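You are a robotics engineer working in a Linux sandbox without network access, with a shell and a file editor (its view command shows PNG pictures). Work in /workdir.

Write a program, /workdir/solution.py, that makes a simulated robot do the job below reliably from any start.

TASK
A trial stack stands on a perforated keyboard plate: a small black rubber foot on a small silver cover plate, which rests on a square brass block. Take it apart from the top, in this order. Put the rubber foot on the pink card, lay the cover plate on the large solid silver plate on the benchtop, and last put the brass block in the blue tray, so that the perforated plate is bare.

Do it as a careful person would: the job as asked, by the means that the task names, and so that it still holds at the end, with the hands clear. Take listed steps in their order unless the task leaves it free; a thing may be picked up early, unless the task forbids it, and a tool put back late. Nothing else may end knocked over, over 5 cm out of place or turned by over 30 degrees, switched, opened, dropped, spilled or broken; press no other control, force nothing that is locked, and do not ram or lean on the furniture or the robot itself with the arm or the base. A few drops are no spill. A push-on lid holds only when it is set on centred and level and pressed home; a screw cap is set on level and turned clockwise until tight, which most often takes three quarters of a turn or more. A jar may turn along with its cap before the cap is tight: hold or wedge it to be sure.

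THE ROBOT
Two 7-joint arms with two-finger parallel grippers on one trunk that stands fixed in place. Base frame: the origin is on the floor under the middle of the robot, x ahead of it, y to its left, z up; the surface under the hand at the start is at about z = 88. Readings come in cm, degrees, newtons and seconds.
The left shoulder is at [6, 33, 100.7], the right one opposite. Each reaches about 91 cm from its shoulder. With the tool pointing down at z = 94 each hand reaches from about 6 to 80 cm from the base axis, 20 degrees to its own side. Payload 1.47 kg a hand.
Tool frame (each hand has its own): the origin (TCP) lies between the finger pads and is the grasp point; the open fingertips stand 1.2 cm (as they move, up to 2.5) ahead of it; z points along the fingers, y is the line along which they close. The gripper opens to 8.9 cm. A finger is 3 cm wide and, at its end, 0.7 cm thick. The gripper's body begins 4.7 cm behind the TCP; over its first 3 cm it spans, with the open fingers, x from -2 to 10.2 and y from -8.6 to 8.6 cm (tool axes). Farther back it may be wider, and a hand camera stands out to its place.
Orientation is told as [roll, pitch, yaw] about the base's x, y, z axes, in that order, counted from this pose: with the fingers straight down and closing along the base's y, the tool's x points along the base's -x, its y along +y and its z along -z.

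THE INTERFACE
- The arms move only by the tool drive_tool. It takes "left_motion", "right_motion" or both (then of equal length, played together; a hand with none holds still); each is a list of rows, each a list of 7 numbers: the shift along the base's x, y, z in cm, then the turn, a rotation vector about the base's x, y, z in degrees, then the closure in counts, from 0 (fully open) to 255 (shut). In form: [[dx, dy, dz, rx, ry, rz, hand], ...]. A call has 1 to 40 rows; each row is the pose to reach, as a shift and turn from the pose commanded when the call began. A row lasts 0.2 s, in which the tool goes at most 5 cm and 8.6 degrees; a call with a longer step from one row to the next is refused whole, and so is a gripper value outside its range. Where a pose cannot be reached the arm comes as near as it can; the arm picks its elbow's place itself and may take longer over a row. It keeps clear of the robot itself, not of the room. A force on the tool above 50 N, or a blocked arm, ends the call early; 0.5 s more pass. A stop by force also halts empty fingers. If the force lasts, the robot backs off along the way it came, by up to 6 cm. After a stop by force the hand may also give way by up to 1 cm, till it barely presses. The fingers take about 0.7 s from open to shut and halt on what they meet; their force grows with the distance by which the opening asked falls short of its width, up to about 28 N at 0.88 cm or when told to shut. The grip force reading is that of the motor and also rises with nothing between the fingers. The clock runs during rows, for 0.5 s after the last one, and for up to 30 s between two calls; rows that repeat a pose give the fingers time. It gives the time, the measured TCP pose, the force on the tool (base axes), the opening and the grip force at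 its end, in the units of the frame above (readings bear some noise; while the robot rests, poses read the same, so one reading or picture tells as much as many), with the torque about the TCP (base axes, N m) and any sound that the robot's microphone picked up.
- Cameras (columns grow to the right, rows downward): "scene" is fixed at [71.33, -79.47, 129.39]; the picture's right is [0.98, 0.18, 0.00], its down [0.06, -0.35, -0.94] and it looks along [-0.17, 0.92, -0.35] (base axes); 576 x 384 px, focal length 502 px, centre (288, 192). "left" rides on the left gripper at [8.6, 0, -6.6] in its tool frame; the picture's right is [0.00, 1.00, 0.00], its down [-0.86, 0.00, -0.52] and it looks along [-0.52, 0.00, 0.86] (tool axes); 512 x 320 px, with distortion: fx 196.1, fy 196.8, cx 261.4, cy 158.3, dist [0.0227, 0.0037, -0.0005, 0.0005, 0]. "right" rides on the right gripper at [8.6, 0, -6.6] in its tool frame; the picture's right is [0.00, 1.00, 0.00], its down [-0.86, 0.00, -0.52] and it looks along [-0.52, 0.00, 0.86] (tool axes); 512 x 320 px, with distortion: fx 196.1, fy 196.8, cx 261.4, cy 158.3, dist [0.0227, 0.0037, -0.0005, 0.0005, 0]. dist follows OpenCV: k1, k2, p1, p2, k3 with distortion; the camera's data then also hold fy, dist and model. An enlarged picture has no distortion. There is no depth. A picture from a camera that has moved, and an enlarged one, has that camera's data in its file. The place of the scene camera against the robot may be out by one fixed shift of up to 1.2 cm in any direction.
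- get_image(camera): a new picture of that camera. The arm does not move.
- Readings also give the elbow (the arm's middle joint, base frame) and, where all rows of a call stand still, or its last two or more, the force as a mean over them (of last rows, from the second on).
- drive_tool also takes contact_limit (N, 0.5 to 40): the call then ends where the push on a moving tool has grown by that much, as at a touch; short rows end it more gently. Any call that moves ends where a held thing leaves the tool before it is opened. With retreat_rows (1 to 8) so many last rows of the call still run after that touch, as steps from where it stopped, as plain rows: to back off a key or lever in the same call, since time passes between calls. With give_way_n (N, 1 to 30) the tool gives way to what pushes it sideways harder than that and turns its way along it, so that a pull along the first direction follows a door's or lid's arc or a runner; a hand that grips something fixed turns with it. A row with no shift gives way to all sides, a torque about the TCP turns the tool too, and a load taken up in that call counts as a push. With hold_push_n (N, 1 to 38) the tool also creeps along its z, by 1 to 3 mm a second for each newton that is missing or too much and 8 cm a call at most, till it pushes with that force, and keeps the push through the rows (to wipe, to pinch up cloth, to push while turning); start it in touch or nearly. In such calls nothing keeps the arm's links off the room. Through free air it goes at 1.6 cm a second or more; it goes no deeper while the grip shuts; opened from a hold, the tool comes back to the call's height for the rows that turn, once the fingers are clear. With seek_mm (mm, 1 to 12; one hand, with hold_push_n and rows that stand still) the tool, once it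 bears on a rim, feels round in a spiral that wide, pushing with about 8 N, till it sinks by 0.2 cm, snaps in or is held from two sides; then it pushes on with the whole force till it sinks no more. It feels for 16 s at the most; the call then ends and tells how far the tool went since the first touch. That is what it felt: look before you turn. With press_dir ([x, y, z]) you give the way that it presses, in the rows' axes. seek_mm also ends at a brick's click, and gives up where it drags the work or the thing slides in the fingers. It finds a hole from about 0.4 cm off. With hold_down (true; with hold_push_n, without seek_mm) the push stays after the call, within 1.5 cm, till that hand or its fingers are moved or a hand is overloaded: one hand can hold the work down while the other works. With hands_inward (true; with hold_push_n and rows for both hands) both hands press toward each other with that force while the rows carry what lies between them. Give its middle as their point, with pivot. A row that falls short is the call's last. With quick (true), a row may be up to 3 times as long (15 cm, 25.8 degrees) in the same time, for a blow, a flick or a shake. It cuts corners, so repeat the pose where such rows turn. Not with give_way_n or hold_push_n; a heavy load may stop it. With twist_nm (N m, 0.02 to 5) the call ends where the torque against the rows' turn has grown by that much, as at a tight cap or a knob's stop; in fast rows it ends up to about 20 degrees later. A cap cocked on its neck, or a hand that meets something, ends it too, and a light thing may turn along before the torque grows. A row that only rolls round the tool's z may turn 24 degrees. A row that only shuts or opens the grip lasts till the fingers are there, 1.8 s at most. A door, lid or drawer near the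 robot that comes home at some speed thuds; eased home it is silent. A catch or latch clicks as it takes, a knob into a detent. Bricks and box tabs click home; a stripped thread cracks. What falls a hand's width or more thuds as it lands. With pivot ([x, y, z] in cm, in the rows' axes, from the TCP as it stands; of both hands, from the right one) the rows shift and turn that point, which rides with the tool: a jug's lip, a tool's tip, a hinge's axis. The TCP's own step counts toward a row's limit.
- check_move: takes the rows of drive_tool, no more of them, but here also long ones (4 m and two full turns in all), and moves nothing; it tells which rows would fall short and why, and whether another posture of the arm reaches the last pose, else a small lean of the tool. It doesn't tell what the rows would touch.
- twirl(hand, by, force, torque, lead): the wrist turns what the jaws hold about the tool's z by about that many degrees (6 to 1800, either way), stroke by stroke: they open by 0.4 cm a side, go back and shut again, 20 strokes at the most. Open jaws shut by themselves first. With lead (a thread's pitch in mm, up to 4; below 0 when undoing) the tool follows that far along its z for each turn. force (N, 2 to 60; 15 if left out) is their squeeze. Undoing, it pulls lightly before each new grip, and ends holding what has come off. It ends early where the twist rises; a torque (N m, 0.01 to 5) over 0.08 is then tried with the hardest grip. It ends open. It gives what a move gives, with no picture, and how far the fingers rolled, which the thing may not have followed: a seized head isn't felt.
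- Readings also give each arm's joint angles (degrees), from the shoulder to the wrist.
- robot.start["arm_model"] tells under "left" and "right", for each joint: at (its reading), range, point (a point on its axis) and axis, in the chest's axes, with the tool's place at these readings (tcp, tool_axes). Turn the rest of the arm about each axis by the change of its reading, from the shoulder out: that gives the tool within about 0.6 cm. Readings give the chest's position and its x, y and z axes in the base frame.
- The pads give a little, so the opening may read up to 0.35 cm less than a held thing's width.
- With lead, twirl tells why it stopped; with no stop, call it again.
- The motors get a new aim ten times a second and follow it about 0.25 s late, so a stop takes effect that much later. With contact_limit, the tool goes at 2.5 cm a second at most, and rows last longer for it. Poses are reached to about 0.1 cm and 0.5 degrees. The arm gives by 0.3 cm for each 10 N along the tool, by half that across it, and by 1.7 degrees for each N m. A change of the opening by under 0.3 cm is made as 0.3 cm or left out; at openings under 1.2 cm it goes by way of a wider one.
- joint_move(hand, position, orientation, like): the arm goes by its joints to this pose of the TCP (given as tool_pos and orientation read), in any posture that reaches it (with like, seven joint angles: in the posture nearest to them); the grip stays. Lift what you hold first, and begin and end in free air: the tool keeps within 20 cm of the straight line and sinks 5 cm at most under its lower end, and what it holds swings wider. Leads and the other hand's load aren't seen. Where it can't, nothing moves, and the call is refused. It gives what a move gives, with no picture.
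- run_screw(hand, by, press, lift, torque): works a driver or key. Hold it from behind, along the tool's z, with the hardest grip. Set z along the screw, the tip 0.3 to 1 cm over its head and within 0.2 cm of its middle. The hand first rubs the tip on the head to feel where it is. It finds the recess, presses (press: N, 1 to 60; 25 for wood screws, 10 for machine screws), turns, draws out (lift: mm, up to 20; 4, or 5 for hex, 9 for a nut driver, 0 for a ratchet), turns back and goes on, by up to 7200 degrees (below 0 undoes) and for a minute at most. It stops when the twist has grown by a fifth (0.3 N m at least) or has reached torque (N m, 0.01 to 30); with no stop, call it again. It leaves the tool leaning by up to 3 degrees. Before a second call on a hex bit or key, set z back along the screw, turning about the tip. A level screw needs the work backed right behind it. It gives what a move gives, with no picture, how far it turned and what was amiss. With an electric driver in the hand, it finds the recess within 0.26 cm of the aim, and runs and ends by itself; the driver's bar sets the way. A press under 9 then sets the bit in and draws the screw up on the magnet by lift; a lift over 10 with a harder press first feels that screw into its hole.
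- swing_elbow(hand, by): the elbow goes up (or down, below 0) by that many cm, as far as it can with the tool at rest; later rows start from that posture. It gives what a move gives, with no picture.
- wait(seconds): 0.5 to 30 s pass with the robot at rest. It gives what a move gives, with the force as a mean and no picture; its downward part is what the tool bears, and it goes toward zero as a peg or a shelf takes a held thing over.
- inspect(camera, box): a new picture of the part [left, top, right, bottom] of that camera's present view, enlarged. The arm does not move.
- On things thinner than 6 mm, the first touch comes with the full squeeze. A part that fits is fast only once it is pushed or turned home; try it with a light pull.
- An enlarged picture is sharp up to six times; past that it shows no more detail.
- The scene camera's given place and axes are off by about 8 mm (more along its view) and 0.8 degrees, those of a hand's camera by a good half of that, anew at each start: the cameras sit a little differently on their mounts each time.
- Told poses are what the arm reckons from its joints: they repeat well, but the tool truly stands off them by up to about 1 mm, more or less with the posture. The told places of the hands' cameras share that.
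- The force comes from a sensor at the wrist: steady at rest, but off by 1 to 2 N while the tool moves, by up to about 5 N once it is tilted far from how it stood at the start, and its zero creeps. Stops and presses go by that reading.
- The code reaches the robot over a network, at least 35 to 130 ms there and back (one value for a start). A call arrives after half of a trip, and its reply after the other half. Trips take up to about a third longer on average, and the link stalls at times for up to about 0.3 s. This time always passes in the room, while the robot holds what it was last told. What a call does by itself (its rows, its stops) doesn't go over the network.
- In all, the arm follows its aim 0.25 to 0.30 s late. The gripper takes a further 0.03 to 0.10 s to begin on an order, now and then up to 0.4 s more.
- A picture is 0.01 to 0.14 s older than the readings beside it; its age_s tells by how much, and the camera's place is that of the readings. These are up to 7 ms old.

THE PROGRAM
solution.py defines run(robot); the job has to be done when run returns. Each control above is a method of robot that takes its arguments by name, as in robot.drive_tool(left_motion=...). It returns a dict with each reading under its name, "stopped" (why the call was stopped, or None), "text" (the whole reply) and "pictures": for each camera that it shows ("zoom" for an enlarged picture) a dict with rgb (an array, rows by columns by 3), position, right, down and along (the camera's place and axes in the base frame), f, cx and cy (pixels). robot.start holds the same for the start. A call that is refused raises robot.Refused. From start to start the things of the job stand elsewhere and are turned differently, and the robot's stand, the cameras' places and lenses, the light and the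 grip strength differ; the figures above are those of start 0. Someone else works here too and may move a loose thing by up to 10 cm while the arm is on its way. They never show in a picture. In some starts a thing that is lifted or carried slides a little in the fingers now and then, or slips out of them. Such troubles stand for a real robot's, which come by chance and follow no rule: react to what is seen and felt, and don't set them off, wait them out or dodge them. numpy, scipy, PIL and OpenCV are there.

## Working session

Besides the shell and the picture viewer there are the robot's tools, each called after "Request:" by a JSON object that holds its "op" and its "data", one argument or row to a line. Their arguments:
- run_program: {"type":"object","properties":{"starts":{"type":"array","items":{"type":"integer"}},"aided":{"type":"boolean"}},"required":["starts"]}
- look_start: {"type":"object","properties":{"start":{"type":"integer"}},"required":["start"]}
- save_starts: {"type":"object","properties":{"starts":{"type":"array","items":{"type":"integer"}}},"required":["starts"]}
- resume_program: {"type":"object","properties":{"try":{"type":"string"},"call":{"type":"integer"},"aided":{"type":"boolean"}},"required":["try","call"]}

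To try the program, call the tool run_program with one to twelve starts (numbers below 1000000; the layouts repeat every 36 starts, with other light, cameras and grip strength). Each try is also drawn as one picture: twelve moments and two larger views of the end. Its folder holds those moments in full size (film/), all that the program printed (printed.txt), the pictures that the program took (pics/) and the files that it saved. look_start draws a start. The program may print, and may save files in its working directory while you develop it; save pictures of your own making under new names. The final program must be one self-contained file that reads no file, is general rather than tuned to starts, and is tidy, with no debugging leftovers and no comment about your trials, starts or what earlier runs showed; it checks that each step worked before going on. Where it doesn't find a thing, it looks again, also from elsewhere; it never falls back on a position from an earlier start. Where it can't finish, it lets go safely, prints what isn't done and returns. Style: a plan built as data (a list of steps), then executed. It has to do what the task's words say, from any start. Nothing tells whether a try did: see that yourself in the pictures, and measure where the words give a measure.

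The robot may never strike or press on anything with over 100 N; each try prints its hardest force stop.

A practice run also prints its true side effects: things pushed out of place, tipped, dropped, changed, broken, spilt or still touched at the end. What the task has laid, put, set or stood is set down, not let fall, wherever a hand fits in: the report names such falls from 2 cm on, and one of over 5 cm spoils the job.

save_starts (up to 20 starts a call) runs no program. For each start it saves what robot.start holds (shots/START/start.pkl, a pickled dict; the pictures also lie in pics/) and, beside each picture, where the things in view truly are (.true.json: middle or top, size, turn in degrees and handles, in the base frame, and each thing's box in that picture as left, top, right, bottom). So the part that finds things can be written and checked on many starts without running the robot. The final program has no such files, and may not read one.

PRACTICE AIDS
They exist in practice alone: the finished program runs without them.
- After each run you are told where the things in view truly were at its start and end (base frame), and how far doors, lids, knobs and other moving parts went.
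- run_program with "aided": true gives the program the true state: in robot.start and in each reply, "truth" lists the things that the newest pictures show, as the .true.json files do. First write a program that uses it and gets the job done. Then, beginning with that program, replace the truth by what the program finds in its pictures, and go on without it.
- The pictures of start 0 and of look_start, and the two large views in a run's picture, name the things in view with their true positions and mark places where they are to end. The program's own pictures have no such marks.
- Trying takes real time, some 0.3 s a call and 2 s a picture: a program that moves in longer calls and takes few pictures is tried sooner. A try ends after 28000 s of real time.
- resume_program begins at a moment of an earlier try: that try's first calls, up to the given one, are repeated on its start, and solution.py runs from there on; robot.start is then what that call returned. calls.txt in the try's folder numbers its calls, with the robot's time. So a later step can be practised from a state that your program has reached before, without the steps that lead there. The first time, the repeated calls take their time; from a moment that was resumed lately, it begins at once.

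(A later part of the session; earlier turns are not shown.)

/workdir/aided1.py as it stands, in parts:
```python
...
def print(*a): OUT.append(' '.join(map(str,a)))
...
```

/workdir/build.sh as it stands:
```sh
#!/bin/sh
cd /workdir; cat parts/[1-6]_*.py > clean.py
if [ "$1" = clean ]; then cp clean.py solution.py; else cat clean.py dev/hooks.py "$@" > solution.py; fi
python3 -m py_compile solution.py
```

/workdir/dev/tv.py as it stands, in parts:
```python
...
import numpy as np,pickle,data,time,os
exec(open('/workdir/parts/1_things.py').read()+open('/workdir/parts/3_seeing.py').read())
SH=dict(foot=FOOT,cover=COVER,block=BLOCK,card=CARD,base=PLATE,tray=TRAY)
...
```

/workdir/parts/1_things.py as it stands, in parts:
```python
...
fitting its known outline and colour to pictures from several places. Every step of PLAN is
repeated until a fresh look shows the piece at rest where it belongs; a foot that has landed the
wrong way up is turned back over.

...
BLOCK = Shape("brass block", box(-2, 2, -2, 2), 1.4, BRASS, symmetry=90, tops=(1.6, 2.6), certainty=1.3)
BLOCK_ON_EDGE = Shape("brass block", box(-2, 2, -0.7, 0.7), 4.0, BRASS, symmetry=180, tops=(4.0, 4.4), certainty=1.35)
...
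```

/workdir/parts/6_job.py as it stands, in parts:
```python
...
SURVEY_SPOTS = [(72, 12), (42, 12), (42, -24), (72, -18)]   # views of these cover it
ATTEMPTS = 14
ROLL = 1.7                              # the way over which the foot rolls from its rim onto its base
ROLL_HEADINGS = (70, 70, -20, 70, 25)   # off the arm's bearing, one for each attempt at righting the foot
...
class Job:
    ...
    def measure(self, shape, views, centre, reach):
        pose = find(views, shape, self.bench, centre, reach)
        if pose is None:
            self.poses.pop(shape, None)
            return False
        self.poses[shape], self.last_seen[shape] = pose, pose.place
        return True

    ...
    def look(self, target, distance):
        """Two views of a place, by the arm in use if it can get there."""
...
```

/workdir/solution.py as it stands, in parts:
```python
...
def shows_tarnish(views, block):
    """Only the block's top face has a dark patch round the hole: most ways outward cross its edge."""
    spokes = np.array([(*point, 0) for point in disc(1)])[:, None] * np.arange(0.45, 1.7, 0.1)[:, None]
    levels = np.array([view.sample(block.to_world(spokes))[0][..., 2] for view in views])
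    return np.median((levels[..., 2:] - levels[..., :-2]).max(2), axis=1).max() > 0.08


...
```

```bash
cd /workdir && sed -n 790,1130p solution.py
```

```text
        shots = []
        for arm in self.arms:
            arm.unfold()
        for arm in self.arms:
            self.use(arm)
            spot = np.array([52, 20 * arm.side, self.bench])
            poses = [arm.viewpoint(spot, 26, *angles) for angles in ((70, 10), (0, -5), (-70, 10), (0, 50))]
            for pose in poses + [arm.viewpoint(np.array([64, 8 * arm.side, self.bench]), 42, 0, CAMERA_SLANT)]:
                if not arm.move(pose):
                    raise Trouble(f"the {arm.hand} arm was stopped on its way over the bench")
                shots.append((arm.hand, arm.picture(), arm.fingers))
        self.mounts, self.wood, self.bench = calibrate([shot[:2] for shot in shots], self.bench)
        views = [View(picture, self.mounts[hand], self.wood[hand], hidden) for hand, picture, hidden in shots]
        for shape, using in ((CARD, views), (TRAY, views), (PLATE, views), (COVER, views[4::5])):
            self.measure(shape, using, WORK_MIDDLE, WORK_REACH)
        if COVER in self.poses:
            self.last_seen[FOOT] = self.last_seen[BLOCK] = self.poses[COVER].place

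    def measure(self, shape, views, centre, reach):
        pose = find(views, shape, self.bench, centre, reach)
        if pose is None:
            self.poses.pop(shape, None)
            return False
        self.poses[shape], self.last_seen[shape] = pose, pose.place
        return True

    def measure_neighbours(self, shape, views):
        """Measure afresh the things that this one touches or nearly does: it may have shifted them."""
        place = self.poses[shape].place
        for other, pose in list(self.poses.items()):
            if other is not shape and other.depth(pose.to_own(place)) > -3.9:
                self.measure(other, views, pose.place, 12)

    def look(self, target, distance):
        """Two views of a place, by the arm in use if it can get there."""
        for arm in self.arms_for(target):
            poses = arm.stereo_poses(target, distance)
            if poses:
                self.use(arm)
                arm.opening = FULL_OPENING
                return [self.view(arm) for pose in poses if arm.move(pose)]
        return []

    def places_to_try(self, shape):
        """Where it was last seen, then whatever resembles it from higher up, near by and all over."""
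        areas = [([np.r_[spot, self.bench] for spot in SURVEY_SPOTS], WORK_MIDDLE, WORK_REACH)]
        if shape in self.last_seen:
            last = self.last_seen[shape]
            yield last
            areas.insert(0, ([last], last, 25))
        for spots, centre, reach in areas:
            views = [view for spot in spots for view in self.look(spot, 34)]
            for _, pose in candidates(views, shape, self.bench, centre, reach):
                yield pose.place

    def locate(self, shape):
        """Measure a thing from close by."""
        for place in self.places_to_try(shape):
            for _ in range(2):
                views = self.look(place, 19 + 0.5 * shape.radius)
                if not views or not self.measure(shape, views, place, 14):
                    break
                found = self.poses[shape].place
                if np.linalg.norm(found[:2] - place[:2]) < 5:
                    self.measure_neighbours(shape, views)
                    return
                place = found
        if shape not in self.poses:
            raise Trouble(f"the {shape.name} was not found")

    def has_arrived(self, step):
        self.poses.pop(step.thing, None)
        self.locate(step.thing)
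        if step.goal not in self.poses:
            self.locate(step.goal)
        return is_placed(step, self.poses[step.thing], self.poses[step.goal])

    def pick(self, shape, grasp):
        """Come down over a thing and close on it. Where that fails, the hand is left open and clear."""
        arm, grip, thing = grasp.arm, grasp.grip, self.poses[shape]
        self.use(arm)
        arm.opening = grasp.opening
        if not arm.move(grasp.tool_at(thing).raised(HOVER), pace=3):
            return False
        now = find([self.view(arm)], shape, self.bench, thing.place, 12, tops=(thing.place[2] - self.bench,))
        if now is not None:
            shift = (now.place - thing.place) * [1, 1, 0]
            if np.linalg.norm(shift) > 0.8:
                self.last_seen[shape] = now.place
                return False
            thing = Pose(thing.place + shift, thing.axes)

        others = {other: pose for other, pose in self.poses.items() if other is not shape}
        lift = finger_room(grasp, thing, shape.thickness, others, self.bench)[0]
        tool = grasp.tool_at(thing)
        swing = (fingertip_lead(grip.width) - fingertip_lead(grasp.opening)) * tool.axes[:, 2]
        probe = Pose(tool.place + swing, tool.axes)
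        arm.move(probe.raised(HOVER - 1))
        arm.lower(probe.raised(max(0, lift - 0.35)))
        short = arm.pose.place[2] - probe.place[2]
        if short < grip.depth - 0.1:
            arm.move(Pose(arm.pose.place - swing, tool.axes), pace=0.3)
            arm.set_opening(grip.closed)
            if grip.gaps[0] < arm.gap < grip.gaps[1]:
                grasp.note(thing)
                return True
            arm.set_opening(grasp.opening)
        arm.rise(HOVER)
        return False

    def goal_moved(self, step, grasp):
        """Look at the goal past the carried thing, swinging the wrist round where it doesn't show."""
        arm, before, views, drift = grasp.arm, self.poses[step.goal], [], 0
        carried = grasp.thing_at(arm.pose)
        outline = np.array([(*point, z) for point in step.thing.outline for z in (0.2, -step.thing.thickness - 0.2)])
        for swing in (0, 50, -50):
            thing = Pose(carried.place, turn(swing * UP) @ carried.axes)
            if swing and not (arm.reaches(grasp.tool_at(thing)) and arm.move(grasp.tool_at(thing))):
                continue
            views.append(self.view(arm, [thing.to_world(outline * [1.1, 1.1, 1])]))
            if self.measure(step.goal, views, before.place, 13):
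                drift = step.goal.depth(before.to_own(self.poses[step.goal].to_world(step.goal.points)))
                break
        if len(views) > 1:
            arm.move(grasp.tool_at(carried))
        return np.abs(drift).max() > 0.8

    def has_slid(self, shape, grasp):
        """Look at the held thing, and note how it hangs if it has slid or swung between the pads."""
        tool, views = grasp.arm.pose, [self.view(grasp.arm)]
        before = grasp.thing_at(tool)
        pivot = before.to_world(np.r_[grasp.grip.spots[0], 0])
        swings = [turn(angle * tool.axes[:, 1]) for angle in range(-48, 49, 8)]
        starts = [Pose(pivot + swing @ (before.place - pivot), swing @ before.axes) for swing in swings]
        now, explained = max((refine(views, shape, start, shape.tops) for start in starts), key=lambda fit: fit[1])
        if explained < 0.75 or np.abs(now.to_world(shape.points) - before.to_world(shape.points)).max() < 0.8:
            return False
        grasp.note(now)
        return True

    def carry(self, step, grasp, lowest):
        """Lift the held thing and take it over its goal. True where the way has to be planned afresh."""
        arm, carried = grasp.arm, grasp.thing_at(grasp.arm.pose)
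        choice = choose_release(grasp, carried, release_options(step, carried, self.poses[step.goal]))
        if choice is None:
            return False
        path = [arm.pose] + between(arm.pose, grasp.tool_at(choice[1]), 1.2)
        lifted, *path = skimming(path, step.thing, grasp, self.poses, self.bench, lowest)
        rows = 5 if step.watched else len(path)
        for leg in [between(arm.pose, lifted, 0.7)] + [path[i:i + rows] for i in range(0, len(path), rows)]:
            if not arm.follow(leg) or arm.gap < grasp.grip.gaps[0]:
                return False
            if step.watched and self.has_slid(step.thing, grasp):
                return True
        return self.goal_moved(step, grasp)

    def deliver(self, step, grasp):
        """Carry the held thing as far as it goes and set it down by touch. False where it slipped out."""
        arm, shape = grasp.arm, step.thing
        base = self.poses.pop(shape).to_world(shape.points - shape.thickness * UP)
        lowest = self.bench + step.headroom
        if base[:, 2].min() > surface_heights(base, self.poses, self.bench).max() + 0.6:
            lowest = max(lowest, base[:, 2].min() + CLEARANCE)      # it lies on something of unknown extent
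        for _ in range(5):
            if not self.carry(step, grasp, lowest):
                break
        place = grasp.thing_at(arm.pose).place
        self.last_seen[shape] = np.r_[place[:2], self.bench + 1]
        held = arm.gap > grasp.grip.gaps[0]
        if held:
            arm.lower(arm.pose.raised(self.bench + shape.thickness - 0.6 - place[2]))
            held = arm.gap > grasp.grip.gaps[0]
            arm.set_opening(min(arm.gap + 1.3, FULL_OPENING))
        arm.rise(HOVER)
        return held

    def bring(self, step):
        """Move the thing until a fresh look shows it at its goal."""
        failed = []
        for attempt in range(ATTEMPTS + 1):
            if self.has_arrived(step):
                return
            if attempt == ATTEMPTS:
                raise Trouble(f"the {step.thing.name} did not come to rest properly on the {step.goal.name}")
            grasp = choose_grasp(step, self.arms, self.busy, self.poses, self.bench, failed)
            if grasp is None:
                raise Trouble(f"no arm can take the {step.thing.name} to the {step.goal.name}")
            closing = grasp.tool_at(self.poses[step.thing]).axes[:, 1]
            if self.pick(step.thing, grasp):
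                failed = []
                if not self.deliver(step, grasp) and step.thing is BLOCK:
                    self.right_block(step.headroom)
            else:
                failed.append(closing)

    def plan_tipping(self, shape, facing):
        """A grasp with the fingers leaning back, and a pose over bare bench with them far forward; or None."""
        grip, thing = TIPPING_GRIPS[shape], self.poses[shape]
        others = {other: pose for other, pose in self.poses.items() if other is not shape}
        place = np.r_[thing.place[:2], self.bench]
        spots = bare_spots(self.look(place, 27), self.poses, place, room=5)
        plans = []
        for arm, heading, opening, off in itertools.product(self.arms, grip.headings, grip.openings, (15, 65)):
            axes = tool_axes(heading, TIPPING_LEANS[0])
            grasp = Grasp(arm, grip, opening, Pose(-fingertip_lead(grip.width) * axes[:, 2] - grip.depth * UP, axes))
            tool = grasp.tool_at(thing)
            ends = Pose(spots + HOVER * UP, tool_axes(arm.bearing(place) - arm.side * off, TIPPING_LEANS[1]))
            usable = arm.reaches(ends) & arm.reaches(ends.raised(HOVER))
            if arm.reaches(tool.raised(HOVER)) and usable.any():
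                end = Pose(ends.place[usable.argmax()], ends.axes)
                lift, uneven = finger_room(grasp, thing, shape.thickness, others, self.bench)
                cost = 15 * lift + 8 * uneven + 0.1 * np.linalg.norm(end.place - place) - opening
                cost -= 20 * facing @ tool.axes[:, 0] + tool.axes[:, 0] @ end.axes[:, 0]
                plans.append((cost, grasp, end))
        return min(plans, key=lambda plan: plan[0])[1:] if plans else None

    def tip_block(self, shape, facing, headroom):
        """Give the block a quarter turn, always the same way. Gives the side toward which it last went over."""
        plan = self.plan_tipping(shape, facing)
        if plan is None or not self.pick(shape, plan[0]):
            return facing
        grasp, end = plan
        arm = grasp.arm
        del self.poses[shape]
        path = [arm.pose] + between(arm.pose, end, 1.2)
        lifted, *path = skimming(path, shape, grasp, self.poses, self.bench, self.bench + headroom)
        if arm.move(lifted, pace=0.7) and arm.follow(path, leg=6):
            arm.lower(arm.pose.raised(-headroom - 0.6))
        self.last_seen[BLOCK] = np.r_[grasp.thing_at(arm.pose).place[:2], self.bench + 1]
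        arm.set_opening(grasp.opening)
        arm.rise(HOVER)
        return end.axes[:, 2] * [1, 1, 0]

    def right_block(self, headroom):
        """After a fall, tip the block on until it lies flat with its tarnished face up."""
        facing = np.zeros(3)
        for _ in range(6):
            place = self.last_seen[BLOCK]
            views = self.look(place, 22)
            flat, standing = (self.measure(shape, views, place, 14) for shape in (BLOCK, BLOCK_ON_EDGE))
            if not (flat or standing) or flat and shows_tarnish(views, self.poses[BLOCK]):
                break
            shape = BLOCK if flat else BLOCK_ON_EDGE
            self.measure_neighbours(shape, views)
            facing = self.tip_block(shape, facing, headroom)
        self.poses.pop(BLOCK_ON_EDGE, None)

    def foot_is_overturned(self):
        """Judge the foot on its card from a slant, and from other sides where that is unclear."""
        top = np.r_[self.poses[FOOT].place[:2], self.bench + FOOT.thickness]
        for arm in self.arms_for(top):
            poses = [arm.viewpoint(top, 19, arm.bearing(top) + arm.side * off, lean, above=-25)
                     for lean in (5, 15, 25) for off in (0, 50, -50)]
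            for pose in [pose for pose in poses if arm.reaches(pose)][:3]:
                self.use(arm)
                if arm.move(pose):
                    taper = foot_taper(arm.close_up(self.view(arm).pixels(top)), self.mounts[arm.hand], top)
                    if taper is not None and abs(taper) > 0.02:
                        return taper > 0
        return True     # no side shows a cone, so it stands on its rim

    def plan_roll(self, across):
        """The arm, its slanting pose at the foot, and its upright pose on bare bench; or None."""
        foot = np.r_[self.poses[FOOT].place[:2], self.bench]
        spots = bare_spots(self.look(foot, 27), self.poses, foot, room=3.7)
        pivot = np.array([-0.9, 0, fingertip_lead(FOOT_BY_SIDES.width) - 0.35])
        for arm, off in itertools.product(self.arms_for(foot), (across, 70, -70)):
            heading = arm.bearing(foot) - arm.side * off
            slant, erect = tool_axes(heading, 58), tool_axes(heading, 0)
            pinch = Pose(foot - slant @ pivot, slant).raised(FOOT.thickness - 0.1)
            rolls = Pose(spots - erect @ (pivot + [ROLL, 0, 0]), erect).raised(FOOT.thickness - 0.1)
            usable = arm.reaches(rolls.raised(2 * HOVER))
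            if arm.reaches(pinch) and usable.any():
                return arm, pinch, Pose(rolls.place[usable.argmax()], erect)
        return None

    def turn_foot_over(self, across):
        """Pinch the foot lightly from a slant, stand it on its rim, and roll it on until it drops upright.

        The rolling is done on the bare bench, since the card would slide along.
        """
        plan = self.plan_roll(across)
        if plan is None:
            return
        arm, pinch, roll = plan
        self.use(arm)
        arm.opening = FOOT_BY_SIDES.openings[0]
        if arm.move(pinch.raised(2 * HOVER), pace=3) and arm.move(pinch.raised(1.5)):
            arm.lower(pinch)
            arm.set_opening(FOOT_BY_SIDES.closed)
            if arm.gap > FOOT_BY_SIDES.gaps[0] and arm.rise(1.2) and arm.move(roll.raised(1.2), pace=1.2):
                arm.lower(roll)
                stroke = [np.r_[way * roll.axes[:, 0], 0, 0, 0] for way in np.linspace(0, ROLL, 20)]
                arm.drive(stroke, hold_push_n=float(np.clip(0.9 * arm.squeeze, 5, 12)))
            self.last_seen[FOOT] = arm.pose.place - 2 * UP
            arm.set_opening(FOOT_BY_SIDES.openings[0])
        arm.rise(HOVER)

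    def do(self, step):
        """Carry out a step. False where the thing is in its place but could not be set the right way up."""
        self.bring(step)
        headings = list(ROLL_HEADINGS)
        while step.tumbles and self.foot_is_overturned():
            if not headings:
                print(f"The {step.thing.name} lies on the {step.goal.name}, but not the right way up.")
                return False
            self.turn_foot_over(headings.pop(0))
            self.bring(step)
        return True

    def clear_away(self):
        """Set down whatever is still held, and take the hand away from the bench."""
        arm = self.busy
        if arm is None:
            return
        if arm.gap > arm.opening + 0.15:
            arm.lower(arm.pose.raised(self.bench + 1.5 - arm.pose.place[2]))
            arm.set_opening(min(arm.gap + 1.3, FULL_OPENING))
        arm.rise(max(0, self.bench + 12 - arm.pose.place[2]))
        arm.park()


def run(robot):
    job, done = Job(robot), {}
    try:
        job.prepare()
        for step in PLAN + PLAN[:-1]:       # the second round makes sure that the earlier pieces have stayed
            done[step] = False
            done[step] = job.do(step)
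    except (Trouble, robot.Refused) as reason:
        print(f"Stopped: {reason}.")
    try:
        job.clear_away()
    except robot.Refused as reason:
        print(f"The hand could not be taken clear: {reason}")
    for step in PLAN:
        print(f"{'Done' if done.get(step) else 'Not done'}: {step.thing.name} to the {step.goal.name}.")
```

```bash
cd /workdir && python3 - <<'EOF'
import re
p='parts/1_things.py'; s=open(p).read()
old='''repeated until a fresh look shows the piece at rest where it belongs; a foot that has landed the
wrong way up is turned back over.'''
new='''repeated until a fresh look shows the piece at rest where it belongs; a foot or block that has
slipped and landed the wrong way up is turned back over.'''
assert old in s; open(p,'w').write(s.replace(old,new))
p='parts/6_job.py'; s=open(p).read()
old='''        for _ in range(6):
            place = self.last_seen[BLOCK]
            views = self.look(place, 22)
            flat, standing = (self.measure(shape, views, place, 14) for shape in (BLOCK, BLOCK_ON_EDGE))
            if not (flat or standing) or flat and shows_tarnish(views, self.poses[BLOCK]):
                break
'''
new='''        for attempt in range(TIPPINGS + 1):
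            place = self.last_seen[BLOCK]
            views = self.look(place, 22)
            flat, standing = (self.measure(shape, views, place, 14) for shape in (BLOCK, BLOCK_ON_EDGE))
            if not (flat or standing) or flat and shows_tarnish(views, self.poses[BLOCK]):
                break
            if attempt == TIPPINGS:
                print(f"The {BLOCK.name} could not be turned the right way up again.")
                break
'''
assert old in s; s=s.replace(old,new)
old='''ATTEMPTS = 14
'''
new='''ATTEMPTS = 14                           # at moving one thing
TIPPINGS = 6                            # the most quarter turns tried on a fallen block
'''
assert old in s; s=s.replace(old,new)
open(p,'w').write(s)
EOF
./build.sh clean && awk 'length>120' solution.py; python3 -m pyflakes solution.py 2>&1 | head; python3 - <<'EOF'
import ast,re,collections
src=open('/workdir/solution.py').read()
t=ast.parse(src)
names=[n.name for n in ast.walk(t) if isinstance(n,(ast.FunctionDef,ast.ClassDef))]
for n in t.body:
    if isinstance(n,ast.Assign):
        names+= [x.id for tg in n.targets for x in ast.walk(tg) if isinstance(x,ast.Name)]
for n in names:
    if len(re.findall(r'\b'+n+r'\b',src))<2: print('unused',n)
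print([w for w in ('open(','pickle','truth','hooks','debug','TODO') if w in src])
EOF
md5sum solution.py; cp solution.py final_candidate_1.py
```

```text
python3.13: No module named pyflakes
unused run
[]
6328c85c6ffc930112eaa2f8dc00f183  solution.py
```

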